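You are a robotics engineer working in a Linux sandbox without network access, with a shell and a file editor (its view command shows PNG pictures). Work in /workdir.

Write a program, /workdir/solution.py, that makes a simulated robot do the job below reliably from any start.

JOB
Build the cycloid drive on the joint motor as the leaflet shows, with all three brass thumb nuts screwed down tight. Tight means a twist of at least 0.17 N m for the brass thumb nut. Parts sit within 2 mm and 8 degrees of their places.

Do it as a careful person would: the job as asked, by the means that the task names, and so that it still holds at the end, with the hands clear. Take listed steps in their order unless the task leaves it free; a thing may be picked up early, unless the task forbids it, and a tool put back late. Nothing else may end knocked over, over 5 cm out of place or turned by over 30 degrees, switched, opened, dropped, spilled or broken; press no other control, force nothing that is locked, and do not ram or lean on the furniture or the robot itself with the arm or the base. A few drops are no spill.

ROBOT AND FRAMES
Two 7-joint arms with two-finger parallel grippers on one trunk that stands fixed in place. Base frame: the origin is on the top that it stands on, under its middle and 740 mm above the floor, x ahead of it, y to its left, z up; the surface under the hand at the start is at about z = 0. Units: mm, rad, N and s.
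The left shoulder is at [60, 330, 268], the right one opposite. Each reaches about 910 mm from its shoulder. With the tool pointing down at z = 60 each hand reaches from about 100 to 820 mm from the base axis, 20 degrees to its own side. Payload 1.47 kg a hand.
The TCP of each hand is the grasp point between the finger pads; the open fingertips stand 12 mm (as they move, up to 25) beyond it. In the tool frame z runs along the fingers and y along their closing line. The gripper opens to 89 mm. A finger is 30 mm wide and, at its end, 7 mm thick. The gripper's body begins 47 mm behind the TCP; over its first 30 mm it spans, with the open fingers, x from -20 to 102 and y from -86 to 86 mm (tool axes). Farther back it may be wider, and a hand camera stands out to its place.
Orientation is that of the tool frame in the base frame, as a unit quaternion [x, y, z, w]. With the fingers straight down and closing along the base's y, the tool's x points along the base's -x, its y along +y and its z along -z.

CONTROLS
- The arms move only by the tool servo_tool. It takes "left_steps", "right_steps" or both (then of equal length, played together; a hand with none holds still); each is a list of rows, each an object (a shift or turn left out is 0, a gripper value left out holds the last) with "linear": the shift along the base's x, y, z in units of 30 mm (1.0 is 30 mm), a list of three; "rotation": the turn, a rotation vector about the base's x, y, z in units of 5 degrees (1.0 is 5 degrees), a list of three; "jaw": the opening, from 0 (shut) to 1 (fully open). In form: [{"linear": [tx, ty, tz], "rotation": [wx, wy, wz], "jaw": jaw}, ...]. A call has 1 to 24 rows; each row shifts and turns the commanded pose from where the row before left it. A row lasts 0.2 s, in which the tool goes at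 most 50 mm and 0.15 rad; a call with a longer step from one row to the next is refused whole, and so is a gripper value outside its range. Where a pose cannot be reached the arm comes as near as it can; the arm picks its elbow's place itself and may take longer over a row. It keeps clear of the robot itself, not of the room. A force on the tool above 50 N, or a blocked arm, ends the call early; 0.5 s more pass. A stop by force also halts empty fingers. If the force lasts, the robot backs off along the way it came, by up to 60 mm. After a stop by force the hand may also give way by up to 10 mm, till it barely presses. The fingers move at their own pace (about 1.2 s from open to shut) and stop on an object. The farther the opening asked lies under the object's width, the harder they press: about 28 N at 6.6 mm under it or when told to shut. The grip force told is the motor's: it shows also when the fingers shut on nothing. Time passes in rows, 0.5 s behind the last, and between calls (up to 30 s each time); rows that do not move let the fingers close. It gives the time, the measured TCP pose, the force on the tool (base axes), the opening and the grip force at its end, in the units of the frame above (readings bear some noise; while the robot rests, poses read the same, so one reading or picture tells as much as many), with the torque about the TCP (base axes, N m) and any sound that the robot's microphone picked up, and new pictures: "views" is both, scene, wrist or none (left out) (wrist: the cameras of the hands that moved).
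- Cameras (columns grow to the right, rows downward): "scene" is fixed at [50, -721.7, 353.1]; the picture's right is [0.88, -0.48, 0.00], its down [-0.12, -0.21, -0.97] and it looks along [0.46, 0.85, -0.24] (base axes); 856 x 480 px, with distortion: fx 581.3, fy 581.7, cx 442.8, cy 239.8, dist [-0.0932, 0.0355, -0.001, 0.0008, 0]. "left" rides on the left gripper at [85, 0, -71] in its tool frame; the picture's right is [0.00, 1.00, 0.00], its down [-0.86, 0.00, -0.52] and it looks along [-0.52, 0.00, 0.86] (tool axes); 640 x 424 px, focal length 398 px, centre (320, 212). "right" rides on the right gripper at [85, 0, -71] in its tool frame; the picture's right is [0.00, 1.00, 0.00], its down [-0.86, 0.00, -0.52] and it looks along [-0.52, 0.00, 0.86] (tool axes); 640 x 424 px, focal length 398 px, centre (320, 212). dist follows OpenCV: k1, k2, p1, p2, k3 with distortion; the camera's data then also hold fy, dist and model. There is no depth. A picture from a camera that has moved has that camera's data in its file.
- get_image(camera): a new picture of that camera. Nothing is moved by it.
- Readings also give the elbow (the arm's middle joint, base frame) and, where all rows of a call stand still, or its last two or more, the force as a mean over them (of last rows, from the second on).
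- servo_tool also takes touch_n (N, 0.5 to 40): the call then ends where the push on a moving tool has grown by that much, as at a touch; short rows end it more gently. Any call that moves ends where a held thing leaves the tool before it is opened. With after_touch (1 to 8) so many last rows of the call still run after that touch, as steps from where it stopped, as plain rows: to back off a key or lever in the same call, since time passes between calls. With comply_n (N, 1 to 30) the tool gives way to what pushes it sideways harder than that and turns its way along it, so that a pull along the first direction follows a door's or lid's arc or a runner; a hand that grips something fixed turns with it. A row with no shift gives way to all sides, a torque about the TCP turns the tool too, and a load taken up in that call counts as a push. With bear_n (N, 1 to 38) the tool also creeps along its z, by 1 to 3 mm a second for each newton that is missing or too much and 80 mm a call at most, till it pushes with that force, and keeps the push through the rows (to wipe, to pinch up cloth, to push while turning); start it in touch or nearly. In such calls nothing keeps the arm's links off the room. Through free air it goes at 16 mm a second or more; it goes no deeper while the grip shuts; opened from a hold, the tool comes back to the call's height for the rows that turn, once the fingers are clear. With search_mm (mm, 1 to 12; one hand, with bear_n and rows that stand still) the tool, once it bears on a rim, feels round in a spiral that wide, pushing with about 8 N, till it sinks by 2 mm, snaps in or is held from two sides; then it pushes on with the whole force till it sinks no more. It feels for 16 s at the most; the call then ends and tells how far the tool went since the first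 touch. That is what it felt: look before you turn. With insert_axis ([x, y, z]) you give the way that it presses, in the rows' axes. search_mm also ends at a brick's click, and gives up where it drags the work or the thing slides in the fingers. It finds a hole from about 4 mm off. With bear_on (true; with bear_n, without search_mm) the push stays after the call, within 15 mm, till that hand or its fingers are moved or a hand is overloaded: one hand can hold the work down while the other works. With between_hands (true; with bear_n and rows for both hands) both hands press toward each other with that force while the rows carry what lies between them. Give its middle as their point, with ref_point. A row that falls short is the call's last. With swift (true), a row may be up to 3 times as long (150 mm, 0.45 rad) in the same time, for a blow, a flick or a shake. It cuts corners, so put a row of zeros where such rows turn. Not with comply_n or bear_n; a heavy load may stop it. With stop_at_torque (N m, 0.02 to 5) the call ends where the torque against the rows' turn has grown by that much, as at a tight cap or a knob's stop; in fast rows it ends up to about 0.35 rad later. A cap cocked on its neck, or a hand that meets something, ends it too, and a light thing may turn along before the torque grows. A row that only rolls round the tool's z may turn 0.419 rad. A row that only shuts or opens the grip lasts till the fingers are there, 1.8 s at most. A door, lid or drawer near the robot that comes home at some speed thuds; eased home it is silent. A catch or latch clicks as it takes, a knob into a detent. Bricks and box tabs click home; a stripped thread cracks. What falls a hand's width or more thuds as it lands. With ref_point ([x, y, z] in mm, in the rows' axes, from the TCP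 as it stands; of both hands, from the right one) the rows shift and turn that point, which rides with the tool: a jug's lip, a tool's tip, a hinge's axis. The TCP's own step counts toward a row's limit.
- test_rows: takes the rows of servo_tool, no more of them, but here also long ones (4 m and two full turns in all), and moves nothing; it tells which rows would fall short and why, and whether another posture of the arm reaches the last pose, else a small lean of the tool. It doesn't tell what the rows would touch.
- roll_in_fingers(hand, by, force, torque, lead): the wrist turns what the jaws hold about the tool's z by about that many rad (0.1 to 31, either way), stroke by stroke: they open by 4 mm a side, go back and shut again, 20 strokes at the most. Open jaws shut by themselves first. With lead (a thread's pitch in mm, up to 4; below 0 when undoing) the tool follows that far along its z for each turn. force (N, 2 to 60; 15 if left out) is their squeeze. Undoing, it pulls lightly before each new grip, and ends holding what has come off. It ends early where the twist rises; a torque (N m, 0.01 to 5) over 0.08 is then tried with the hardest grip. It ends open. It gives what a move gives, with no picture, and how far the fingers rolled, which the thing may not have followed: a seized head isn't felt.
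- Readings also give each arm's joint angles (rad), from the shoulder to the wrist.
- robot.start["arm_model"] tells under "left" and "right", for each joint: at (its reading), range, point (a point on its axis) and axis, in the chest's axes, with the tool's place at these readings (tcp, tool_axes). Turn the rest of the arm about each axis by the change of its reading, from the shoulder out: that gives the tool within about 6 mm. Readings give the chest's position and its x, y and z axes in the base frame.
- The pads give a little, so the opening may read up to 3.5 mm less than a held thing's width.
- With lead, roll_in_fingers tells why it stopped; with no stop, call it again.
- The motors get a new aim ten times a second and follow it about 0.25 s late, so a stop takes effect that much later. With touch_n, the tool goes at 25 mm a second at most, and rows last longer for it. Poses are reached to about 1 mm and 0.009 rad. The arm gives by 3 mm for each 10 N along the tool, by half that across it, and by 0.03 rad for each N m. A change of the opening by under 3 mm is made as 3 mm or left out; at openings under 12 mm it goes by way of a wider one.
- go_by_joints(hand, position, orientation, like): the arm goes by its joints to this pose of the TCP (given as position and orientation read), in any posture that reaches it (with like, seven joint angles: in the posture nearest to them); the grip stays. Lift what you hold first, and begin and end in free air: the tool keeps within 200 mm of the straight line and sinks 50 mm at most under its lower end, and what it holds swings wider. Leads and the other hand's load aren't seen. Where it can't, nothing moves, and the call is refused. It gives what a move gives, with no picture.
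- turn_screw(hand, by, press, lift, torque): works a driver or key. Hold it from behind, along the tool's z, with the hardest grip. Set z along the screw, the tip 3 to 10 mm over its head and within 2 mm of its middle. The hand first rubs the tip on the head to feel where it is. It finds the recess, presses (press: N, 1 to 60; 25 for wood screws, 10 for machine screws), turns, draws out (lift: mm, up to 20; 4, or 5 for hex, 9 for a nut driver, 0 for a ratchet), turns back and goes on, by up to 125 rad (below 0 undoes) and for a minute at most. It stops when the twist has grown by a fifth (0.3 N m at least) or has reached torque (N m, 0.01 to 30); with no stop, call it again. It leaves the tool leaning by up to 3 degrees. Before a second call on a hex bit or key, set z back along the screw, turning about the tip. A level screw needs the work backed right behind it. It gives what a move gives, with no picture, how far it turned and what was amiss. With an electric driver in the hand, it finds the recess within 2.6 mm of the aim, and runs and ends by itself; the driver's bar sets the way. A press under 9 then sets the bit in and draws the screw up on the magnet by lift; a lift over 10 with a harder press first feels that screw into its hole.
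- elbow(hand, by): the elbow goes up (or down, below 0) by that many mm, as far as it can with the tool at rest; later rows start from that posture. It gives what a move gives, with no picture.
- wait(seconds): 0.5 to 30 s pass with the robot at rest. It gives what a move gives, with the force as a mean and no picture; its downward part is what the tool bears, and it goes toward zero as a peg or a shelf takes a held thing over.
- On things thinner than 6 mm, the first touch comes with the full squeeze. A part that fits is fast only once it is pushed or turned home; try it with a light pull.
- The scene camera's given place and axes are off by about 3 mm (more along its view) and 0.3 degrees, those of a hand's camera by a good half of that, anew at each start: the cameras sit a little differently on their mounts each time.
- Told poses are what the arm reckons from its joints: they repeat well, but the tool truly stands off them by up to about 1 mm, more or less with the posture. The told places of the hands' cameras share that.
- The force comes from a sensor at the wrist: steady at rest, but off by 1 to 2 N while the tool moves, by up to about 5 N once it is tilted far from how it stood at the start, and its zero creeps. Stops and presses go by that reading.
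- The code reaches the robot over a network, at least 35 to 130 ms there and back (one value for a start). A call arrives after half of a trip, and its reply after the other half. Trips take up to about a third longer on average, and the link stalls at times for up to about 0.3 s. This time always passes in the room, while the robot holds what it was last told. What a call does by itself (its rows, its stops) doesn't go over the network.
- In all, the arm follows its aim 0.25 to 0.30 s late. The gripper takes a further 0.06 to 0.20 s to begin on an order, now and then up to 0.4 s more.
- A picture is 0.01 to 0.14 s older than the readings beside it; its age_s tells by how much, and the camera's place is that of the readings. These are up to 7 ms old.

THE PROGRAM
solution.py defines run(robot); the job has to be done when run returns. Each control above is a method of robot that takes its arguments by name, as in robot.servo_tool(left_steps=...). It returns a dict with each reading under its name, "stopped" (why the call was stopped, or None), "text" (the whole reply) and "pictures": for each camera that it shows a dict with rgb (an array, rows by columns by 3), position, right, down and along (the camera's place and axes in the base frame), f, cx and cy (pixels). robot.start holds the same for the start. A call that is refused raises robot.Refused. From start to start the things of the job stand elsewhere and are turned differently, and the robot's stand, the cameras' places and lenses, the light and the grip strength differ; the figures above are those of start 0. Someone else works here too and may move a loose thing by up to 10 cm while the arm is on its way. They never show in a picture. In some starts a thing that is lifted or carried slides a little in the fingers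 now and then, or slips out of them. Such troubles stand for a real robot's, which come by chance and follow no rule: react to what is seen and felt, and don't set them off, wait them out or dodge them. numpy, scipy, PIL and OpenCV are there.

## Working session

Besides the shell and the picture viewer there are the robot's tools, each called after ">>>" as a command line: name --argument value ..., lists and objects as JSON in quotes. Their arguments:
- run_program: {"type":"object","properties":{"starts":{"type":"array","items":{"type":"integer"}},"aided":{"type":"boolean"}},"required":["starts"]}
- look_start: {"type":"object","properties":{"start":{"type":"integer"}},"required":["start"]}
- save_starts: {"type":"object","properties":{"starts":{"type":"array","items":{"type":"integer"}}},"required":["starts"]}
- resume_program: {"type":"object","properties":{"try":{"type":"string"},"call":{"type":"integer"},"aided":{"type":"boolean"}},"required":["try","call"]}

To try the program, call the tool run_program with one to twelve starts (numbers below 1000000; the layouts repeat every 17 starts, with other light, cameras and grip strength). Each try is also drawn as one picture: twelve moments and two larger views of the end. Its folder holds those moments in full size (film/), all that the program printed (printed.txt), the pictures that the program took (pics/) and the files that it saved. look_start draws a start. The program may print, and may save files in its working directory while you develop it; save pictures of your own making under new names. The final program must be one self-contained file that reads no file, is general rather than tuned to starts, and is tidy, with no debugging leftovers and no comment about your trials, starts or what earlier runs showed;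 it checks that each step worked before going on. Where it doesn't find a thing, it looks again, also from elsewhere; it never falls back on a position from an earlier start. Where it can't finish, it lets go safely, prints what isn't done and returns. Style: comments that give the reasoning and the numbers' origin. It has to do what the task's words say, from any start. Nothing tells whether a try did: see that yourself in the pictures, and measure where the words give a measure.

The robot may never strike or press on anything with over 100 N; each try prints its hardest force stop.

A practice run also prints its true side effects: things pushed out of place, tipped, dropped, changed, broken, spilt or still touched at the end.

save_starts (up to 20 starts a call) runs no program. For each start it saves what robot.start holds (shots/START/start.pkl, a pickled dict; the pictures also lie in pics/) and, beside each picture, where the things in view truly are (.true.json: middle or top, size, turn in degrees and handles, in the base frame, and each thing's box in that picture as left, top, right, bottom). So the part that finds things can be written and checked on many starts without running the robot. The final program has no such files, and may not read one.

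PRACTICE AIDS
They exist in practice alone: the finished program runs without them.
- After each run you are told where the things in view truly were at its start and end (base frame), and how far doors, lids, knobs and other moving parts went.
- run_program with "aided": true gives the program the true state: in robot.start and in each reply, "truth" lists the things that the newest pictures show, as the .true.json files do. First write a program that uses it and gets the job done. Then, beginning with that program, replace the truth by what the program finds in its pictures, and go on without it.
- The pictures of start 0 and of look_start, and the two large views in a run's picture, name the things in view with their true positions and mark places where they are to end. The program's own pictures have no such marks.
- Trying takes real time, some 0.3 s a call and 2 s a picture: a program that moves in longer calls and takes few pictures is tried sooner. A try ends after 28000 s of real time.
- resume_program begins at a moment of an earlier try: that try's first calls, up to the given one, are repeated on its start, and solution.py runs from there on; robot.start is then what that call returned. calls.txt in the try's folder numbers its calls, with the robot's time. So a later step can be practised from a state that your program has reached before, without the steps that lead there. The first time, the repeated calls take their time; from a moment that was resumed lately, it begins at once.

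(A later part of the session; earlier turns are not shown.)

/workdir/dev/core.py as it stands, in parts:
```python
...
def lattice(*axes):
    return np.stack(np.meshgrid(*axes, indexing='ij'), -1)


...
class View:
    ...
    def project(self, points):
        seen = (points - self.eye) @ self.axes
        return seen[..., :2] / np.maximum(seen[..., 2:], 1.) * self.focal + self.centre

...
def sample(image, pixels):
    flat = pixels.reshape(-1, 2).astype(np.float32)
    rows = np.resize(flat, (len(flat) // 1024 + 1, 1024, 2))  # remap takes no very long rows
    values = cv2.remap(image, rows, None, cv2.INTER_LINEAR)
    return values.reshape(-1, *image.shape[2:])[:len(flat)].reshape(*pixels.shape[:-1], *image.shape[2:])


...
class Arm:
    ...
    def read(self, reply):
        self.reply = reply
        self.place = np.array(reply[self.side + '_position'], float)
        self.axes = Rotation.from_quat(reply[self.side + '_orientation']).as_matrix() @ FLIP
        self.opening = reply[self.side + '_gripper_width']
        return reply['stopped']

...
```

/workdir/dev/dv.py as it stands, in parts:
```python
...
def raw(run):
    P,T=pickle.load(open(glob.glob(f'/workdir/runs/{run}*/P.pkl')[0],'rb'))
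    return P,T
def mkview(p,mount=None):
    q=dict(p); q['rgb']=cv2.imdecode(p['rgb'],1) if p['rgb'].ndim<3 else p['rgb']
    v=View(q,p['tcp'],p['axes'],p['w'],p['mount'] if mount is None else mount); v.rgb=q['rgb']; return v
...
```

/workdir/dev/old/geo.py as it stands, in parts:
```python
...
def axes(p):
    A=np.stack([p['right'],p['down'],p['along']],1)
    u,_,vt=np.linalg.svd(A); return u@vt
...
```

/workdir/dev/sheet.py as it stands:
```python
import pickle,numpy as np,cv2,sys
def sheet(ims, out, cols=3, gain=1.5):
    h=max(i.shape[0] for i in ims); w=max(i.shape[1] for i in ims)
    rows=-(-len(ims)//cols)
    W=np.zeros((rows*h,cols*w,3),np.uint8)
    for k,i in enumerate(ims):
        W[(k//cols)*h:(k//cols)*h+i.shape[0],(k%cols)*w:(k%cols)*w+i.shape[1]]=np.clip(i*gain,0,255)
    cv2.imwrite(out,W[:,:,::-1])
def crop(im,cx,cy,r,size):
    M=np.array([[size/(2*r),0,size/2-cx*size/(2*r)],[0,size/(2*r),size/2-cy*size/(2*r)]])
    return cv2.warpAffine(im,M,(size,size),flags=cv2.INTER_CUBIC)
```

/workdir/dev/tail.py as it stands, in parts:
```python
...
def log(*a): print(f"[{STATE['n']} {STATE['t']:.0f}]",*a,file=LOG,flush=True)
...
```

```bash
cd /workdir/dev; cat p6_job.py tail.py dv.py ed.py brief.sh
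```

```text
# ---------------------------------------------------------------- the workplace

PARKED = {'left': (400, 340, 330, 0, 0), 'right': (400, -340, 330, 0, 0)}
# Poses for the survey, all above the leaflet's top. Two rows: one looks back at the arms' feet, one ahead.
SURVEY = {'left': [(540, 330, 340, 0, .35), (540, 80, 340, 0, .35), (340, 80, 330, -.3, 0), (340, 340, 330, 0, 0)],
          'right': [(540, -260, 340, 0, .35), (540, -40, 340, 0, .35), (340, -80, 330, .3, 0), (340, -300, 330, 0, 0)]}
ABOVE_MOTOR = 106  # a carried part's underside passes the hub's shaft, the highest point, by 8 mm
MARGIN = 8  # kept from everything on the way


class Workplace:
    """What stands where, and how the hands get about without touching it."""

    def __init__(self, robot):
        self.robot = robot
        self.arms = [Arm(robot, side) for side in SHOULDER]
        self.busy = None
        self.motor = self.leaflet = None
        self.loose, self.built, self.mistaken = [], [], []
        self.wanted = dict.fromkeys(KINDS, 1) | {'roller': len(PINS), 'nut': len(POSTS)}

    def clearance(self, points, poses, besides=None):
        """The least gap between these points of the hand frame and the things round them, over all poses."""
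        solids = np.concatenate([ROBOT, solids_at(MOTOR_SOLIDS, self.motor)]
                                + [part.solids() for part in self.loose + self.built if part is not besides])
        least = 30.
        for pose in poses:
            at = pose[:3] + points @ attitude(*pose[3:]).T
            x, y, radius, bottom, top = solids[(solids[:, 4] > at[:, 2].min() - least) & (
                np.linalg.norm(solids[:, :2] - pose[:2], axis=1) < solids[:, 2] + 150 + 200 * abs(pose[4]))].T
            aside = np.hypot(at[:, :1] - x, at[:, 1:2] - y) - radius
            above = np.maximum(at[:, 2:] - top, bottom - at[:, 2:])
            back, across, z = ((at - self.leaflet[:3]) @ spin([0, 0, self.leaflet[3]])).T
            sheet = np.max([abs(across) - 218, (z - (back + 5) * LEAFLET_SLOPE) / np.hypot(1, LEAFLET_SLOPE), z - 267], 0)
            least = min(np.maximum(aside, above).min(initial=least), sheet.min(), z[points[:, 2] > 40].min(initial=least))
        return least

    def route(self, arm, goal, points):
        """The lowest clear way to the goal, as a list of stops, or None."""
        start = arm.pose()
        margin = min(MARGIN, self.clearance(points, [start, goal]) - .5)
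        middle = (start + goal) / 2
        middle[:2] = arm.shoulder + 360 * unit(arm.outward(middle))
        for vias in ([], [middle]):
            for height in np.arange(max(start[2], goal[2]), 365, 30):
                stops = [np.r_[pose[:2], height, pose[3:]] for pose in (start, *vias, goal)] + [goal]
                if self.clearance(points, arm.through(stops, step=20)) >= margin:
                    return stops
        return None

    def travel(self, arm, goal, opening=None, load=()):
        stops = self.route(arm, np.array(goal, float), np.concatenate([hand_points(max(arm.opening, opening or 0)), *load]))
        return 'no clear way' if stops is None else arm.go(stops, opening)

    def engage(self, arm):
        """Only one arm works at a time; the other waits high up on its own side."""
        if self.busy not in (None, arm):
            self.park(self.busy)
        self.busy = arm

    def park(self, arm):
        pose, goal = arm.pose(), np.array(PARKED[arm.side], float)
        if self.motor is None or self.travel(arm, goal):
            arm.go([np.r_[pose[:2], max(pose[2], 340), pose[3:]], goal + [0, 0, 10, 0, 0]])
        self.busy = None

    def overview(self, arm, shift):
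        """Pictures of this arm's half of the table, with the fingers shut so that they hide little."""
        self.engage(arm)
        self.park(arm)
        views = []
        for pose in SURVEY[arm.side]:
            arm.go([pose + np.r_[shift, 0, 0, 0]], opening=0)
            views.append(arm.look())
        self.park(arm)
        return views

    def survey(self):
        """Finds all loose parts anew. While any is missing, it adds views from other places."""
        views = []
        for shift in ((0, 0), (-25, 70), (30, -70)):
            fresh = [(arm, self.overview(arm, shift)) for arm in self.arms]
            views += [view for _, some in fresh for view in some]
            if self.motor is None:
                if not self.find_fixed_things(views):
                    continue
                self.sort_out(views)
                for arm, some in fresh:
                    self.calibrate(arm)
                    for view in some:
                        view.remount(arm.mount)
            self.sort_out(views)
            if len(self.loose) == sum(self.wanted.values()):
                return
        if self.motor is None:
            raise Trouble('the motor was not found')

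    def find_fixed_things(self, views):
        place, quality = find_motor(views)
        if quality > .3:
            self.motor = np.r_[place, 0, 0]
            self.leaflet, _ = find_leaflet(views, self.motor)
        return self.motor is not None

    def sort_out(self, views):
        # The parts lie within arm's length round the motor; farther to the right begins another job's rig.
        zone = (abs(TABLE[..., 1] - self.motor[1]) < 520) & (TABLE[..., 0] > 40)
        for place in self.mistaken:
            zone &= np.linalg.norm(TABLE - place, axis=2) > 12
        self.loose = find_parts(views, [open_table(view, self.motor, self.leaflet) for view in views], self.wanted, zone)

    def calibrate(self, arm):
        """Looks at the motor from all round. Each arm keeps its own figure of it, so that its own errors cancel."""
        self.engage(arm)
        views = []
        for turn in (-1.9, -.65, .65, 1.9):
            yaw = arm.outward(self.motor) + turn
            if not self.travel(arm, [*(self.motor[:2] + 25 * unit(yaw)), 195, yaw, 0], opening=0):
                views.append(arm.look())
        if len(views) < 2:
            raise Trouble(f'the {arm.side} hand could not look at the motor')
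        quarters = [search(views[0], motor_shape, self.motor + [0, 0, 0, k * TURN / 4], 10, np.linspace(-.15, .15, 7), 2) for k in range(4)]
        arm.motor, arm.mount, share = max((calibrate(views, pose) for pose in quarters), key=lambda result: result[2])
        if share < .4:
            raise Trouble('the motor does not look as expected')
        self.motor = arm.motor
        for view in views:
            view.remount(arm.mount)
        self.cam = find_cam(views, arm.motor)


# ---------------------------------------------------------------- the job

class Job(Workplace):
    def grasps(self, part, leans):
        """Ways to grip the part, the best first: (arm, the poses of the approach from far to near)."""
        kind, found = part.kind, []
        points = hand_points(kind.width + 10)
        for arm in self.arms:
            for lean in leans:
                for turn in np.radians(np.arange(-150, 151, 15)):
                    yaw = arm.outward(part.pose) + turn
                    axes = attitude(yaw, lean)
                    # A leaning hand grips with the lower corner of its fingertips.
                    touch = axes @ [-12 * np.sign(lean), 0, -tip_reach(kind.width)]
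                    grip = np.r_[np.r_[part.pose[:2], kind.tips + 3 * abs(np.sin(lean))] - touch, yaw, lean]
                    wrist = np.hypot(*((grip[:3] + 250 * axes[:, 2])[:2] - arm.shoulder))
                    if not 205 < wrist < 690:  # nearer, the elbow is at its end; farther, the arm is stretched
                        continue
                    poses = [grip + np.r_[back * axes[:, 2], 0, 0] for back in (160, 95, 35, 0)]
                    gap = self.clearance(points, poses, besides=part)
                    if gap > 2:
                        cost = abs(wrist - 380) / 60 + 2 * (arm is not self.busy) + abs(turn) + 4 * abs(lean) - min(gap, 12)
                        found.append((cost, arm, poses))
        return [way[1:] for way in sorted(found, key=lambda way: way[0])]

    def approach(self, part):
        """Brings a hand to where it looks down on the part; upright if possible, else leaning."""
        opening = part.kind.width + 10
        for leans in ([0], [-.3, -.45, -.6, -.7, .5, .75, 1.]):
            ways = self.grasps(part, leans)
            for arm in dict.fromkeys(arm for arm, _ in ways):
                self.engage(arm)
                for poses in [poses for its, poses in ways if its is arm][:40]:
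                    stops = self.route(arm, poses[0], hand_points(max(opening, arm.opening)))
                    if stops and arm.reaches(stops + poses[-1:]) and not arm.go(stops, opening):
                        return arm, poses
        return None, None

    def grip(self, arm, poses, part):
        """Takes the part by the planned approach. Gives its pose in the hand frame, or None if it is not there."""
        kind, views = part.kind, [arm.look()]
        pose, share = locate(views[0], part.name, part.pose, 9, swing=.25 if part.name == 'cover' else kind.period / 2)
        if share < .35:
            return None
        arm.go([poses[2] + np.r_[pose[:2] - part.pose[:2], 0, 0, 0]])
        views.append(arm.look())  # a last look: someone may have moved it meanwhile
        nearer, share = locate(views[1], part.name, pose, 3)
        if share < .3:
            return None
        pose, _ = fit(views, kind.shape, nearer, (3, 3, .4, .05))
        goal = poses[3] + np.r_[pose[:2] - part.pose[:2], 0, 0, 0]
        arm.home_in(goal + poses[2] - poses[3])
        stopped = arm.shift(goal[:3] - arm.place - np.r_[goal[:2] - arm.place[:2], 0] * (goal[4] == 0), step=5, touch_n=6)
        if not stopped:
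            arm.jaws(0)
            if self.holds(arm, kind):
                return np.r_[(pose[:3] - arm.place) @ arm.axes * [1, 0, 1], pose[3] - goal[3]]
        arm.jaws(kind.width + 10)
        return None

    @staticmethod
    def holds(arm, kind):
        return abs(arm.opening - kind.width + 1) < 3

    def take(self, name):
        """Picks up a part of this name with an upright hand. Gives the arm and the part's pose in its hand frame."""
        misses = []
        for _ in range(10):
            parts = sorted((part for part in self.loose if part.name == name), key=lambda part: np.hypot(*(part.pose - self.motor)[:2]))
            for part in parts:
                arm, poses = self.approach(part)
                if arm:
                    break
            else:
                misses.append(None)
                if sum(place is None for place in misses) > 2:
                    break
                self.survey()
                continue
            held = self.grip(arm, poses, part)
            if held is None:
                arm.go([poses[0]])
                if any(place is not None and np.hypot(*(place - part.pose[:2])) < 6 for place in misses):
                    self.mistaken.append(part.pose[:2])
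                misses.append(part.pose[:2])
                self.survey()
                continue
            self.loose.remove(part)
            if poses[0][4] == 0:
                arm.shift([0, 0, 50])
                return arm, self.in_fingers(arm, name, held, 3, (1, .5, .3, .05), part.kind.period / 2 if name == 'hub' else .1)
            arm.go([poses[3] + [0, 0, 6, 0, 0], poses[1]], step=20)
            self.set_aside(arm, name, held)
        raise Trouble(f'no {name} could be picked up')

    def in_fingers(self, arm, name, held, reach, spread, swing=0.):
        pose, share = locate(arm.look().in_hand(), name, held, reach, spread, swing)
        return pose if share > .25 else held

    def set_aside(self, arm, name, held):
        """Puts the held part down at a free place where an upright hand can take it."""
        kind, start = KINDS[name], arm.pose()
        size = max(np.hypot(x, y) + radius for x, y, radius, _, _ in kind.solids)
        room, hand = drum(0, 0, size, 0, 30), hand_points(kind.width + 10)
        room = np.r_[room, room * [.5, .5, 1]]
        offset = attitude(0, start[4]) @ held[:3]
        load = drum(*offset[:2], size, offset[2], offset[2] + 10) @ attitude(0, start[4])
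        spots = [arm.shoulder + radius * unit(angle) for radius in range(250, 520, 25) for angle in np.arange(-1.3, 1.3, .08)]
        spots = [spot for spot in spots if abs(spot[1] - self.motor[1]) < 380 and spot[0] > 180]
        for spot in sorted(spots, key=lambda spot: np.hypot(*(spot - start[:2]))):
            yaw = start[3] + arm.outward(spot) - arm.outward(start)
            down = np.r_[np.r_[spot, 0] - attitude(yaw, start[4]) @ held[:3], yaw, start[4]]
            over, away = down + [0, 0, 60, 0, 0], down + np.r_[80 * attitude(*down[3:])[:, 2], 0, 0]
            if self.clearance(room, [np.r_[spot, 0, 0, 0]]) < 25 or self.clearance(hand, [down, over, away]) < 6:
                continue
            stops = self.route(arm, over, np.r_[hand, load])
            if stops and arm.reaches(stops + [down, away]):
                arm.go(stops + [down + [0, 0, 8, 0, 0]], step=25)
                arm.shift([0, 0, -11], step=2, touch_n=4)
                kept = self.holds(arm, kind)
                arm.jaws(kind.width + 10)
                arm.go([away])
                if kept:
                    self.loose.append(Part(name, [*spot, 0, held[3] + yaw]))
                else:
                    self.survey()
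                return
        raise Trouble(f'there is no free place to put the {name} down')

    @staticmethod
    def hand_for(held, seat, yaw):
        """The hand's pose that brings the held part to its seat, turned as near to this yaw as the part allows."""
        return np.r_[seat[:3] - attitude(yaw) @ held[:3], yaw, 0]

    def carry(self, arm, name, held, seat):
        """Brings the held part over its seat, with the fingers turned to where they have room. Gives the hand's yaw."""
        kind, start = KINDS[name], arm.pose()
        step = kind.period or TURN / 48
        yaws = arm.outward(seat) + wrap(seat[3] - held[3] - arm.outward(seat) + np.arange(0, TURN - .01, step))
        hand = hand_points(kind.width + 5)
        load = np.concatenate([drum(*solid) for solid in solids_at(kind.solids, held)])

        def cost(yaw):
            gap = self.clearance(hand[hand[:, 2] > -tip_reach(kind.width) + 1], [self.hand_for(held, seat, yaw)])
            return abs(yaw - arm.outward(seat)) + .3 * abs(yaw - start[3]) - 3 * min(gap, 3.5)

        for yaw in sorted(yaws[abs(yaws - arm.outward(seat)) < 2.4], key=cost):
            if not self.holds(arm, kind):
                return None
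            down = self.hand_for(held, seat, yaw)
            stops = self.route(arm, down + [0, 0, ABOVE_MOTOR - seat[2], 0, 0], np.r_[hand, load])
            if stops and arm.reaches(stops + [down]) and not arm.go(stops):
                return yaw
        if self.holds(arm, kind):
            raise Trouble(f'the {name} could not be brought to the motor')
        return None

    def insert(self, arm, name, held, seat, yaw):
        """Lowers the part onto its seat by touch. Tells whether it got there."""
        kind = KINDS[name]
        for _ in range(3):
            held = self.in_fingers(arm, name, held, 6, (2, .5, .5, .004))
            if kind.period:
                yaw += wrap(seat[3] - held[3] - yaw, kind.period)
            down = self.hand_for(held, seat, yaw)

            def proud():
                return arm.place[2] - down[2]

            entry = down + [0, 0, kind.entry + 5 - kind.seat, 0, 0]
            if not arm.go([np.r_[down[:2], arm.aim[0][2], down[3:]], entry], step=5, touch_n=6):
                arm.home_in(entry)
                arm.shift([0, 0, -proud() - 3], step=3, touch_n=4)
            if proud() > 2.5 and self.holds(arm, kind):
                arm.call(self.robot.servo_tool, **{arm.side + '_steps': [{}] * 4}, bear_n=12, search_mm=3)
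            if not self.holds(arm, kind):
                return False
            if proud() <= 2.5 and np.hypot(*(arm.place - down[:3])[:2]) < 4:  # farther off, it sank beside its pin
                return True
            arm.shift([0, 0, ABOVE_MOTOR - kind.seat - proud()], step=10)
        return False

    def screw_down(self, arm):
        for _ in range(8):
            stopped = arm.call(self.robot.roll_in_fingers, hand=arm.side, by=25, force=15, torque=.25, lead=1)
            if stopped:
                return 'twist' in stopped
        return False

    def sits(self, arm, name, seat):
        pose, share = locate(arm.look(), name, seat, 1, (.5, .5, 2, .05))
        seat[3] = pose[3]
        return share > .25 and abs(pose[2] - seat[2]) < 3.5

    def build(self, name, at, yaw=0.):
        """Puts one part on the motor; at and yaw are its place in the motor's frame."""
        kind = KINDS[name]
        for _ in range(5):
            arm, held = self.take(name)
            seat = np.r_[placed(np.r_[at, kind.seat], arm.motor), arm.motor[3] + yaw]
            heading = self.carry(arm, name, held, seat)
            if heading is None or not self.insert(arm, name, held, seat, heading):
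                if self.holds(arm, kind):
                    self.set_aside(arm, name, held)
                else:
                    self.survey()
                continue
            if name == 'nut':
                if not self.screw_down(arm):
                    raise Trouble('a nut did not get tight')
                seat[2] = 77
            else:
                arm.jaws(kind.width + 5)
            arm.shift([0, 0, 150 - arm.place[2] + 20 * (name == 'hub')])
            if self.sits(arm, name, seat):
                self.built.append(Part(name, seat))
                self.wanted[name] -= 1
                return
            raise Trouble(f'the {name} does not sit in its place')
        raise Trouble(f'the {name} could not be put in its place')

    def assemble(self):
        for arm in self.arms:
            pose = arm.pose()
            arm.go([np.r_[pose[:2], 340, pose[3:]]])
        for arm in self.arms:
            self.park(arm)
        self.survey()
        for pin in PINS:
            self.build('roller', pin)
        # Along the cam the disc has a hollow against the rollers; it turns back by a seventh of the cam's turn.
        offset, lobe = ECCENTRIC * unit(self.cam), (np.pi - self.cam) / 7
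        self.build('small bearing', offset)
        self.build('disc', offset, lobe)
        self.build('hub', (0, 0), self.built[-1].pose[3] - self.motor[3])
        self.build('large bearing', (0, 0))
        self.build('cover', (0, 0))
        for post in POSTS:
            self.build('nut', post)


def run(robot):
    job = Job(robot)
    try:
        job.assemble()
        print('The drive is built and its three nuts are tight.')
    except (Trouble, robot.Refused) as trouble:
        print(f'Not finished: {trouble}. Still to be put on:', {name: count for name, count in job.wanted.items() if count})
    if job.busy:
        job.park(job.busy)


# ======== development logging
import pickle, time
np.set_printoptions(suppress=True, precision=2, linewidth=200)
LOG=open('log.txt','w'); PICS={}; TRUTH={}; STATE={'t':0,'n':0}
def log(*a): print(f"[{STATE['n']} {STATE['t']:.0f}]",*a,file=LOG,flush=True)
def _wrap(owner,name,show):
    f=owner[name] if isinstance(owner,dict) else getattr(owner,name)
    def g(*a,**k):
        r=f(*a,**k); m=show(r,*a,**k)
        if m is not None: log(name,m)
        return r
    if isinstance(owner,dict): owner[name]=g
    else: setattr(owner,name,g)
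class Spy:
    def __init__(s,r): s.r=r; s.start=r.start; s.Refused=r.Refused
    def __getattr__(s,n):
        def f(**k):
            o=getattr(s.r,n)(**k); STATE['t']=o.get('t',STATE['t']); STATE['n']+=1
            for t in o.get('truth',[]) or []: TRUTH[t['name'],tuple(t['centre']),t['yaw'],t.get('tilt')]=dict(t,n=STATE['n'])
            side=k.get('hand') or ('left' if 'left_steps' in k else 'right')
            if n=='get_image': STATE['pic']=o['pictures'][k['camera']]; STATE['truth']=o.get('truth')
            elif n=='test_rows':
                if 'every' not in o['text']: log('  test',o['text'][:110])
            elif o.get('stopped') or n!='servo_tool' or 'sound' in o['text']:
                log('  ',n,side,{a:b for a,b in k.items() if 'steps' not in a and a!='hand'},o[side+'_position'],o[side+'_force'],o[side+'_gripper_width'],(o['stopped'] or '')[:90],[l for l in o['text'].split('\n') if any(w in l for w in ('sound','rolled','went'))])
            return o
        return f
def _look(v,arm):
    p=dict(STATE['pic']); p.update(tcp=arm.place,axes=arm.axes,w=arm.opening,side=arm.side,mount=arm.mount,truth=STATE['truth']); PICS[STATE['n']]=p; v.n=STATE['n']
_wrap(Arm,'look',_look)
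def _locate(r,view,name,pose,reach,*a,**k):
    PICS[view.n].setdefault('fits',[]).append((name,np.array(pose),r[0],r[1],bool(np.linalg.norm(view.eye[:2]-[85,0])<8)))
    return f'{name} from {np.array(pose)} d {r[0]-pose} share {r[1]:.2f}'
_wrap(globals(),'locate',_locate)
_wrap(Arm,'home_in',lambda r,a,g:f'{a.place-g[:3]}' if abs((a.place-g[:3])[:2]).max()>.6 else None)
_wrap(Workplace,'calibrate',lambda r,j,a:f'{a.side} motor {a.motor[:2]} {a.motor[3]:.4f} mount {a.mount} cam {np.degrees(wrap(j.cam)):.1f} leaflet {j.leaflet}')
_wrap(globals(),'calibrate',lambda r,*a:None)
_wrap(Workplace,'sort_out',lambda r,j,v:f'{len(j.loose)}/{sum(j.wanted.values())} '+' '.join(f'{p.name[:2]}({p.pose[0]:.0f},{p.pose[1]:.0f})' for p in j.loose))
_wrap(Job,'approach',lambda r,j,p:f'{p.name} {p.pose} '+(f'{r[0].side} {r[1][-1]} q {r[0].reply[r[0].side+"_joint angles"]}' if r[0] else 'NONE'))
_wrap(Job,'grip',lambda r,j,a,po,p:f'{r} w {a.opening} at {a.place}')
_wrap(Job,'insert',lambda r,j,a,n,h,s,y:f'{n} {r} yaw {y:.2f} proud {a.place[2]+h[2]-s[2]:.1f} off {(a.place+a.axes@h[:3]-s[:3])[:2]} w {a.opening}')
_wrap(Job,'set_aside',lambda r,j,*a:f'{j.loose[-1].pose}')
_sits=Job.sits
def _s(j,a,n,s):
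    if not _sits(j,a,n,s): log('NOT SITTING',n)
    return True
Job.sits=_s
_run=run
def run(robot):
    t0=time.process_time()
    try: _run(Spy(robot))
    finally:
        for p in PICS.values(): p['rgb']=cv2.imencode('.png',p['rgb'])[1]
        pickle.dump((PICS,list(TRUTH.values())),open('P.pkl','wb')); log('cpu',time.process_time()-t0)
import pickle,glob,sys,time
from sheet import *
exec(open('/workdir/dev/core.py').read())
np.set_printoptions(suppress=True, precision=2, linewidth=190)
def raw(run):
    P,T=pickle.load(open(glob.glob(f'/workdir/runs/{run}*/P.pkl')[0],'rb'))
    return P,T
def mkview(p,mount=None):
    q=dict(p); q['rgb']=cv2.imdecode(p['rgb'],1) if p['rgb'].ndim<3 else p['rgb']
    v=View(q,p['tcp'],p['axes'],p['w'],p['mount'] if mount is None else mount); v.rgb=q['rgb']; return v
def overlay(v,shape,pose,size=400,r=None,gain=150,label=''):
    pts,px,n,looks=sighted(v,shape,pose); sh,st=nearest_edges(v,px,n,looks,2)
    if not len(px): px=v.project(pose[None,:3]); r=r or 80
    c=(px.min(0)+px.max(0))/2; r=r or np.ptp(px,axis=0).max()*.62+6
    im=np.ascontiguousarray(np.clip(crop(v.image*(.75+.25*v.free[...,None]).astype('f4'),c[0],c[1],r,size)*gain,0,255).astype(np.uint8))
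    for p,s,w in zip(px,sh,st):
        q=(p-c)*size/(2*r)+size/2; cv2.circle(im,tuple(int(x) for x in np.round(q)),1,(0,255,0) if w>2*FAINT and abs(s)<1.2 else (255,0,255),-1)
    cv2.putText(im,label,(3,14),0,.45,(255,255,0))
    return im
def show_fits(run,ns=None,cols=5,size=320,out='/workdir/pics/s.png'):
    P,T=raw(run); ims=[]
    for n,p in P.items():
        if ns is None or n in ns:
            for name,p0,p1,sh,hand in p.get('fits',[]):
                v=mkview(p)
                if hand: v.in_hand()
                ims.append(overlay(v,KINDS[name].shape,p1,size,label=f'{n} {name} {sh:.2f}'))
    sheet(ims,out,cols,1)
def fits_of(run,ns,size=300):
    P,T=raw(run); ims=[]
    for n in ns:
        p=P[n]
        for name,p0,p1,sh,hand in p.get('fits',[]):
            v=mkview(p)
            if hand:
                v.in_hand()
                t=min(p['truth'] or [],key=lambda t:np.linalg.norm(t['centre']-p['tcp']+[0,0,20]),default=None)
                if t: print(run,n,name,'fit',p1,'true centre',(t['centre']-p['tcp'])@p['axes'],t['tilt'],t['name'])
            ims.append(overlay(v,KINDS[name].shape,p1,size,label=f'{run[-2:]} {n} {name} {sh:.2f}'))
    return ims
def sub(file,old,new,count=1):
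    s=open('/workdir/dev/'+file).read()
    assert s.count(old)>=1,(file,old)
    assert count==0 or s.count(old)==count,(file,old,s.count(old))
    open('/workdir/dev/'+file,'w').write(s.replace(old,new))
def between(file,a,b,new):
    s=open('/workdir/dev/'+file).read(); i=s.index(a); j=s.index(b,i+1) if b else len(s)
    open('/workdir/dev/'+file,'w').write(s[:i]+new+s[j:])
for d in "$@"; do echo "== $d"; grep -v "   test" /workdir/runs/$d/log.txt | awk '
/calibrate/ {print substr($0,1,150); next}
/sort_out/ {print $1,$2,$3,$4; next}
/left the tool|False|NOT|NONE|set_aside|grip None|cpu|fell short|sound|blocked|above 50/ {print substr($0,1,210); next}
/roll_in/ {s=$0; sub(/\{.*\}/,"",s); if (ENVIRON["ROLL"]) print substr(s,1,200); next}
/ locate / {if ($NF<0.45) print substr($0,1,150); next}
/search_mm/ {n++}
END {print "searches",n}'; done
```

```bash
cd /workdir; ls runs | tail -30; ls pics | head -30; cat dev/t1.py dev/e.py dev/exp_settle.py dev/exp_elbow.py; python3 -c "
import pickle
L=pickle.load(open('dev/layouts.pkl','rb'))
print(type(L)); 
k=list(L)[0] if isinstance(L,dict) else 0
print(L[k])
"
```

```text
002_start0
003_start0
004_start0
005_start0
006_start0
007_start0
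008_start0
008_start4
009_start4
010_start4
011_start1
012_start1
013_start1
014_start1
015_start0
015_start2
015_start3
015_start4
015_start5
015_start6
016_start7
017_start7
a.png
ba.png
layouts.png
leaf0.png
leaf1.png
leaf2.png
motor.png
parts.png
rect.png
rights.png
s.png
scenes0.png
scenes1.png
scenes2.png
exec(open('/workdir/dev/dv.py').read())
import collections
runs=['013']+[f'015_start{i}' for i in (0,2,3,4,5,6)]
R={'roller':(5.5,14),'nut':(7,13),'disc':(30,8),'cover':(22,18),'small bearing':(8.8,14),'large bearing':(15.3,10),'hub':(20,21)}
for r in runs:
    P,T=raw(r); L=collections.defaultdict(list)
    for n,p in P.items():
        for name,p0,p1,sh,hand in p.get('fits',[]):
            if hand or p1[2]>10: continue
            v=mkview(p); hsv=cv2.cvtColor(v.image,cv2.COLOR_RGB2HSV)
            c=circle(R[name][0]); px=v.project(np.c_[c,np.full(len(c),R[name][1])]+p1[:3]); px=px[sample(v.free,px)>0].round().astype(int)
            h=hsv[px[:,1],px[:,0]]; h[:,0]=(h[:,0]+60)%360-60; L[name].append(h)
    print(r,' | '.join(f"{k[:5]} H{np.percentile(np.concatenate(v)[:,0],[5,50,95]).round().astype(int)} S{np.median(np.concatenate(v)[:,1]):.2f} V{np.median(np.concatenate(v)[:,2]):.2f}" for k,v in L.items()))
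print(p['right'],p['position'])
from ed import *
between('p3_shapes.py','def cover_shape','def sighted','''def cover_shape(eye):
    along = np.linspace(28, 61, 14)
    edge = np.c_[along, np.interp(along, [28, 63], [14.7, 10.2])]
    arm = np.r_[edge * [1, -1], [63, 0] + 10.2 * unit(np.linspace(-1.4, 1.4, 13)), edge[::-1]]
    rows = [outline(arm @ attitude(k * TURN / 3)[:2, :2].T, 0, 6, BLUE, eye, slice(1, -1)) for k in range(3)]
    return np.r_[unhidden(rows, eye, [(0, 0, 24.3, 0, 18)]), ring(24.3, 18, STEEL, eye), ring(19.4, 18, STEEL, eye)]


''')
sub('p3_shapes.py',"turned = pose + [0, 0, 0, yaw]","turned = np.r_[pose[:-1], pose[-1] + yaw]")
sub('p3_shapes.py',"found.append((scores.max(), *(turned + [*shifts[scores.argmax(), 0], 0])))","found.append((scores.max(), *(turned[:3] + shifts[scores.argmax(), 0]), *turned[3:]))")
def _run(robot):
    a=Arm(robot,'left')
    def st(m):
        p0=a.place.copy(); r=robot.get_image(camera='left'); c=np.array(r['pictures']['left']['position'])
        has='left_position' in r
        w=robot.wait(seconds=1); p2=np.array(w['left_position']); r2=robot.get_image(camera='left'); c2=np.array(r2['pictures']['left']['position'])
        ax=Rotation.from_quat(w['left_orientation']).as_matrix()@FLIP
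        log(m,'aim',a.aim[0],'reply',p0-a.aim[0],'img',np.array(r['left_position'])-a.aim[0] if has else None,'wait',p2-a.aim[0],'cam',(c-p0)@a.axes,(c2-p2)@ax,c2-c)
    log(list(robot.get_image(camera='left').keys()))
    st('start')
    for by,turn in (([0,0,-50],0),([0,-60,0],0),([40,0,0],.5),([0,0,30],0),([0,60,0],-1),([1,0,0],0),([0,0,12],0)):
        a.shift(by,[0,0,turn]); st(str(by))
def _run(robot):
    a=Arm(robot,'left'); r=Arm(robot,'right')
    r.go([np.array([400,-340,340,0,0.])])
    def st(m): log(m,a.place,a.reply['left_elbow'],a.reply['left_joint angles'])
    def to(x,y,z,turn):
        p=np.array([x,y,z,0,0.]); p[3]=a.outward(p)+turn; s=a.go([p]); st(f'to {turn} {s}')
    st('start')
    to(400,340,330,0); to(340,80,330,0); to(220,170,250,0); to(220,170,150,0); to(220,170,150,-1.5); to(220,170,150,1.5); to(400,340,330,0)
    for by in (100,100): a.call(robot.elbow,hand='left',by=by); st('elbow up')
    to(220,170,150,0); to(400,340,330,0); to(540,330,330,0); to(340,340,330,0); to(290,330,150,0); to(400,340,330,0)
    like=[-1.0,-.5,.8,1.9,.4,1.5,0.]
    try:
        a.call(robot.go_by_joints,hand='left',position=list(a.place),orientation=a.reply['left_orientation'],like=like); st('joints')
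    except robot.Refused as e: log(e)
    to(340,80,330,0); to(220,170,250,0); to(220,170,150,0); to(220,170,150,-1.5); to(220,170,150,1.5); to(400,340,330,0); to(290,330,150,0); to(400,340,330,0)
    to(340,130,200,0); to(400,340,330,0); to(340,130,200,0); to(400,340,330,0)
    log(robot.test_rows(left_steps=[{'linear':[-3,-3,0]}])['text'])
<class 'dict'>
{('bronze roller', (np.int64(397), np.int64(255))): -110.0, ('bronze roller', (np.int64(221), np.int64(187))): 35.0, ('bronze roller', (np.int64(553), np.int64(264))): 132.0, ('bronze roller', (np.int64(360), np.int64(454))): 80.0, ('bronze roller', (np.int64(363), np.int64(354))): -90.0, ('bronze roller', (np.int64(425), np.int64(188))): -5.0, ('small bearing', (np.int64(266), np.int64(-175))): 74.0, ('large bearing', (np.int64(488), np.int64(16))): -72.0, ('lobed disc', (np.int64(332), np.int64(-166))): -86.0, ('output hub', (np.int64(174), np.int64(-219))): 143.0, ('three-armed cover', (np.int64(471), np.int64(-170))): -89.0, ('brass thumb nut', (np.int64(198), np.int64(-113))): 128.0, ('brass thumb nut', (np.int64(421), np.int64(373))): -65.0, ('brass thumb nut', (np.int64(262), np.int64(131))): -130.0, ('cycloid drive leaflet', (np.int64(657), np.int64(-69))): -88.0}
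```

View /workdir/start0/pics/000_scene.png

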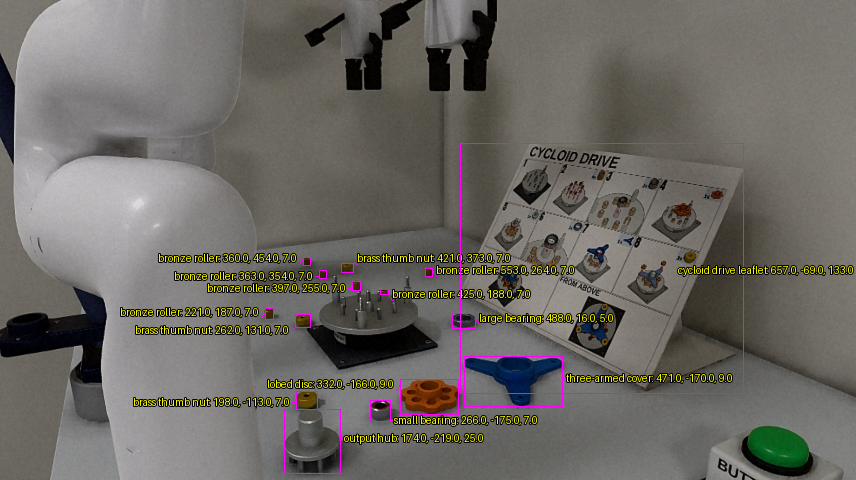

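```bash
cd /workdir/dev; cat > t1.py <<'E'
exec(open('/workdir/dev/dv.py').read())
np.set_printoptions(precision=4)
for r in ['013']+[f'015_start{i}' for i in (0,2,3,4,5,6)]:
    P,T=raw(r)
    for side in ('left','right'):
        ps=[p for p in P.values() if p['side']==side]
        o=np.array([(np.array(p['position'])-p['tcp'])@p['axes'] for p in ps])
        A=np.array([p['axes'].T@np.stack([p[k] for k in ('right','down','along')],1) for p in ps])
        print(r,side,np.median(o,0).round(2),o.std(0).round(2),A.mean(0)[:,2],A.mean(0)[:,0],A.std(0).max().round(4),ps[-1]['f'],ps[-1]['cx'],ps[-1]['cy'],ps[-1]['mount'].round(1))
print(ps[-1].keys(), ps[-1]['along'], ps[-1]['position'])
E
python3 t1.py; cat ../runs/017_start7/log.txt | head -20; ls ../runs/015_start2 ../runs/015_start2/film
```

```text
013 left [85.27 -1.   70.88] [0.7  0.47 0.27] [-0.5177  0.0004 -0.8556] [-0.0012 -1.      0.0002] 0.001 397.7 320.0 212.0 [ 0.  -0.7 -0.5 -0.3 -0.3 -0.2]
013 right [84.82 -0.18 69.82] [0.27 0.23 0.29] [-0.5174  0.0013 -0.8558] [-0.0011 -1.     -0.0009] 0.0009 397.7 320.0 212.0 [ 1.2  0.4  3.3 -1.5  1.5  0.6]
015_start0 left [84.15  0.34 70.9 ] [0.48 0.45 0.25] [-0.518   0.0004 -0.8554] [ 0.0002 -1.     -0.0007] 0.0011 397.7 320.0 212.0 [-0.  -1.2 -1.1  0.7 -0.2 -0.1]
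015_start0 right [84.74  0.11 70.02] [0.32 0.26 0.34] [-0.5177  0.0003 -0.8556] [ 0.001 -1.    -0.001] 0.0011 397.7 320.0 212.0 [-0.1 -2.  -1.2  1.1  0.7  0.6]
015_start2 left [85.76 -0.31 70.79] [0.32 0.54 0.24] [-0.5182  0.0008 -0.8553] [ 0.0012 -1.     -0.0017] 0.0015 397.7 320.0 212.0 [ 0.7  0.2 -1.7 -0.8  1.   0.4]
015_start2 right [85.23 -0.06 70.11] [0.22 0.23 0.2 ] [-0.5163  0.0009 -0.8564] [ 0.0012 -1.     -0.0018] 0.0014 397.7 320.0 212.0 [-1.  -1.3  3.2  0.5 -0.2  0.2]
015_start3 left [85.33 -0.81 70.82] [0.63 0.56 0.29] [-0.5174  0.0013 -0.8558] [-0.0015 -1.     -0.0006] 0.0012 397.7 320.0 212.0 [-1.5  1.2  0.3 -1.2 -0.6  0.1]
015_start3 right [84.97 -0.25 69.93] [0.3  0.25 0.3 ] [-0.5168  0.001  -0.8561] [-0.0016 -1.     -0.0003] 0.001 397.7 320.0 212.0 [ 0.5 -0.8  0.8 -0.  -0.1 -0.2]
015_start4 left [84.6  -0.52 70.77] [0.46 0.48 0.3 ] [-0.5175  0.0004 -0.8557] [-0.0005 -1.     -0.0002] 0.001 397.7 320.0 212.0 [ 1.5  0.8  3.  -0.5  1.3  0.4]
015_start4 right [85.01 -0.05 70.01] [0.3  0.29 0.31] [-0.5172  0.0008 -0.8559] [-0.0005 -1.     -0.0006] 0.0011 397.7 320.0 212.0 [-0.6  1.3  1.8 -1.1  0.2  0.3]
015_start5 left [85.84 -0.69 70.7 ] [0.45 0.58 0.26] [-0.5173  0.0011 -0.8558] [-0.0003 -1.     -0.001 ] 0.001 397.7 320.0 212.0 [ 0.4 -0.8 -0.3  0.3  0.1 -0. ]
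015_start5 right [85.21 -0.26 69.86] [0.27 0.21 0.19] [-0.5164  0.0006 -0.8563] [-0.0002 -1.     -0.0006] 0.0011 397.7 320.0 212.0 [-1.3 -0.4  5.3  0.3  0.6  0.7]
015_start6 left [85.03  0.58 70.8 ] [0.47 0.47 0.22] [-0.5162 -0.0004 -0.8565] [ 0.0006 -1.      0.0001] 0.0012 397.7 320.0 212.0 [ 0.2  0.5  1.5  0.2  0.2 -0. ]
015_start6 right [85.12  0.15 70.12] [0.29 0.21 0.23] [-0.5168 -0.0013 -0.8561] [ 0.0009 -1.      0.0009] 0.0011 397.7 320.0 212.0 [-0.4 -0.2  2.9  0.5 -0.1  0.1]
dict_keys(['position', 'right', 'down', 'along', 'f', 'cx', 'cy', 'age_s', 'rgb', 'tcp', 'axes', 'w', 'side', 'mount', 'truth', 'fits']) [-0.0855 -0.5128 -0.8543] [412.1 113.7 220.2]
[1 0] ['stopped', 'text', 'taken', 'pictures']
[3 14]    wait right {'seconds': 1} [399.6, -340.2, 338.6] [-0.1, 0.1, 0.0] 88.8  []
[4 14] start aim [399.9 340.1 329.9] reply [0. 0. 0.] img None wait [-0.1  0.  -0.1] cam [85.12  0.8  70.77] [85.12  0.6  70.87] [-0.1 -0.2  0. ]
[7 17]    wait right {'seconds': 1} [399.7, -340.2, 338.6] [-0.1, 0.1, 0.0] 88.8  []
[8 17] [0, 0, -50] aim [399.9 340.1 279.9] reply [0.6 0.1 0.6] img None wait [ 0.4 -0.2 -0.2] cam [84.72  0.82 70.17] [84.73  0.92 70.97] [-0.2 -0.2  0. ]
[11 20]    wait right {'seconds': 1} [399.6, -340.2, 338.6] [-0.1, 0.1, 0.1] 88.8  []
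[12 20] [0, -60, 0] aim [399.9 280.1 279.9] reply [ 0.2 -0.8  0. ] img None wait [ 0.2 -0.5  0. ] cam [84.62  0.86 70.67] [84.63  0.92 70.77] [0.  0.5 0.1]
[15 23]    wait right {'seconds': 1} [399.7, -340.2, 338.6] [-0.1, 0.1, 0.1] 88.8  []
[16 23] [40, 0, 0] aim [439.9 280.1 279.9] reply [0.4 0.  0.1] img None wait [ 0.4 -0.1  0.3] cam [85.27  0.61 70.38] [85.44  0.77 70.51] [ 0.1 -0.2  0.5]
[19 26]    wait right {'seconds': 1} [399.6, -340.2, 338.6] [-0.1, 0.0, 0.0] 88.8  []
[20 26] [0, 0, 30] aim [439.9 280.1 309.9] reply [ 0.2 -0.1  0.2] img None wait [ 0.4 -0.2  0.1] cam [85.36  1.04 70.81] [85.36  1.04 70.81] [ 0.2 -0.1 -0.1]
[23 30]    wait right {'seconds': 1} [399.7, -340.2, 338.6] [-0.1, 0.0, 0.0] 88.8  []
[24 30] [0, 60, 0] aim [439.9 340.1 309.9] reply [ 0.3 -0.2  0. ] img None wait [0.4 0.1 0.1] cam [84.59  0.69 70.93] [84.64  0.66 70.93] [0.2 0.4 0.1]
[27 33]    wait right {'seconds': 1} [399.7, -340.2, 338.6] [0.0, 0.1, 0.0] 88.8  []
[28 33] [1, 0, 0] aim [440.9 340.1 309.9] reply [ 0.3 -0.4 -0.2] img None wait [ 0.3 -0.4 -0.1] cam [84.55  0.61 70.93] [84.46  0.57 70.93] [-0.1  0.   0.1]
[31 35]    wait right {'seconds': 1} [399.6, -340.2, 338.6] [-0.2, 0.1, 0.0] 88.8  []
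[32 35] [0, 0, 12] aim [440.9 340.1 321.9] reply [ 0.  -0.4  0. ] img None wait [ 0.1 -0.4 -0.2] cam [84.59  0.75 70.53] [84.59  0.75 70.53] [ 0.1  0.  -0.2]
[32 35] cpu 0.21498729099999997
../runs/015_start2:
P.pkl
calls.txt
film
film.png
log.txt
pics
printed.txt
solution.py

../runs/015_start2/film:
00_0s.png
01_25s.png
02_75s.png
03_103s.png
04_131s.png
05_165s.png
06_234s.png
07_291s.png
08_362s.png
09_506s.png
10_863s.png
11_1043s.png
```

```bash
cd /workdir/dev; cat > t1.py <<'E'
exec(open('/workdir/dev/dv.py').read())
ims=[]
for r in ['015_start2','015_start6']:
    P,T=raw(r); ps=list(P.values())[:8]
    vs=[mkview(p) for p in ps]
    G=lattice(np.arange(800,-100,-2.),np.arange(750,-800,-2.),[0])[:,:,0]
    tot=0;w=0
    for v in vs:
        px=v.project(G); m=sample(v.free.astype('f4'),px)*(((G-v.eye)@v.axes[:,2])>10); tot=tot+sample(v.image,px)*m[...,None]; w=w+m
    im=np.ascontiguousarray(np.clip(tot/(w[...,None]+1e-3)*150,0,255).astype('u1'))
    for x in range(0,801,200): cv2.putText(im,f'x{x}',(2,(800-x)//2+10),0,.4,(255,255,0))
    for y in range(-600,601,200): cv2.putText(im,f'y{y}',((750-y)//2,12),0,.4,(255,255,0))
    ims.append(im)
    print(r,[l for l in open(glob.glob(f'/workdir/runs/{r}*/log.txt')[0]) if 'calibrate' in l][0])
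cv2.imwrite('/workdir/pics/s.png',np.concatenate(ims)[...,::-1])
E
python3 t1.py; grep -h "locate" ../runs/015_start[2346]/log.txt | grep -E " (46|48|69|71|77)\. " | awk '{print $4,$5,$(NF-3),$(NF-2),$NF}' | sort | awk '{printf "%s; ", $0}' | cut -c1-2500
```

```text
015_start2 [35 57] calibrate left motor [335.38  30.51] 0.0021 mount [ 0.73  0.22 -1.74 -0.78  1.04  0.42] cam -94.1 leaflet [576.  32.   0.   0.]

015_start6 [35 55] calibrate left motor [335.48  30.8 ] -0.0011 mount [ 0.22  0.47  1.54  0.21  0.16 -0.01] cam -90.7 leaflet [580.  22.   0.   0.]

cover from -0. ] 0.67; cover from -0.1 -0.01] 0.54; cover from 0. ] 0.60; cover from 0.42 -0.01] 0.67; disc from -0. ] 0.72; disc from -0.84 -0.01] 0.73; disc from 0. ] 0.75; disc from 0. ] 0.78; hub from -0. ] 0.59; hub from -0. ] 0.60; hub from -0.14 -0.02] 0.59; hub from 0. ] 0.59; large bearing -0. ] 0.59; large bearing -0. ] 0.59; large bearing 0. ] 0.51; large bearing 0. ] 0.53; nut from 0. ] 0.80; nut from 0. ] 0.83; nut from 0. ] 0.83; nut from 0. ] 0.85; nut from 0. ] 0.85; nut from 0. ] 0.87; nut from 0. ] 0.87; nut from 0. ] 0.89; nut from 0. ] 0.89; nut from 0. ] 0.89; nut from 0. ] 0.91; nut from 0. ] 0.91; roller from 0. ] 0.74; roller from 0. ] 0.74; roller from 0. ] 0.76; roller from 0. ] 0.78; roller from 0. ] 0.80; roller from 0. ] 0.80; roller from 0. ] 0.80; roller from 0. ] 0.83; roller from 0. ] 0.85; roller from 0. ] 0.85; roller from 0. ] 0.85; roller from 0. ] 0.85; roller from 0. ] 0.85; roller from 0. ] 0.85; roller from 0. ] 0.85; roller from 0. ] 0.85; roller from 0. ] 0.85; roller from 0. ] 0.85; roller from 0. ] 0.85; roller from 0. ] 0.85; roller from 0. ] 0.85; roller from 0. ] 0.87; roller from 0. ] 0.87; roller from 0. ] 0.89; roller from 0. ] 0.89; roller from 0. ] 0.89; roller from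 0. ] 0.89; roller from 0. ] 0.89; roller from 0. ] 0.89; roller from 0. ] 0.89; roller from 0. ] 0.89; roller from 0. ] 0.89; small bearing -0. ] 0.79; small bearing 0. ] 0.76; small bearing 0. ] 0.78; small bearing 0. ] 0.79; 
```

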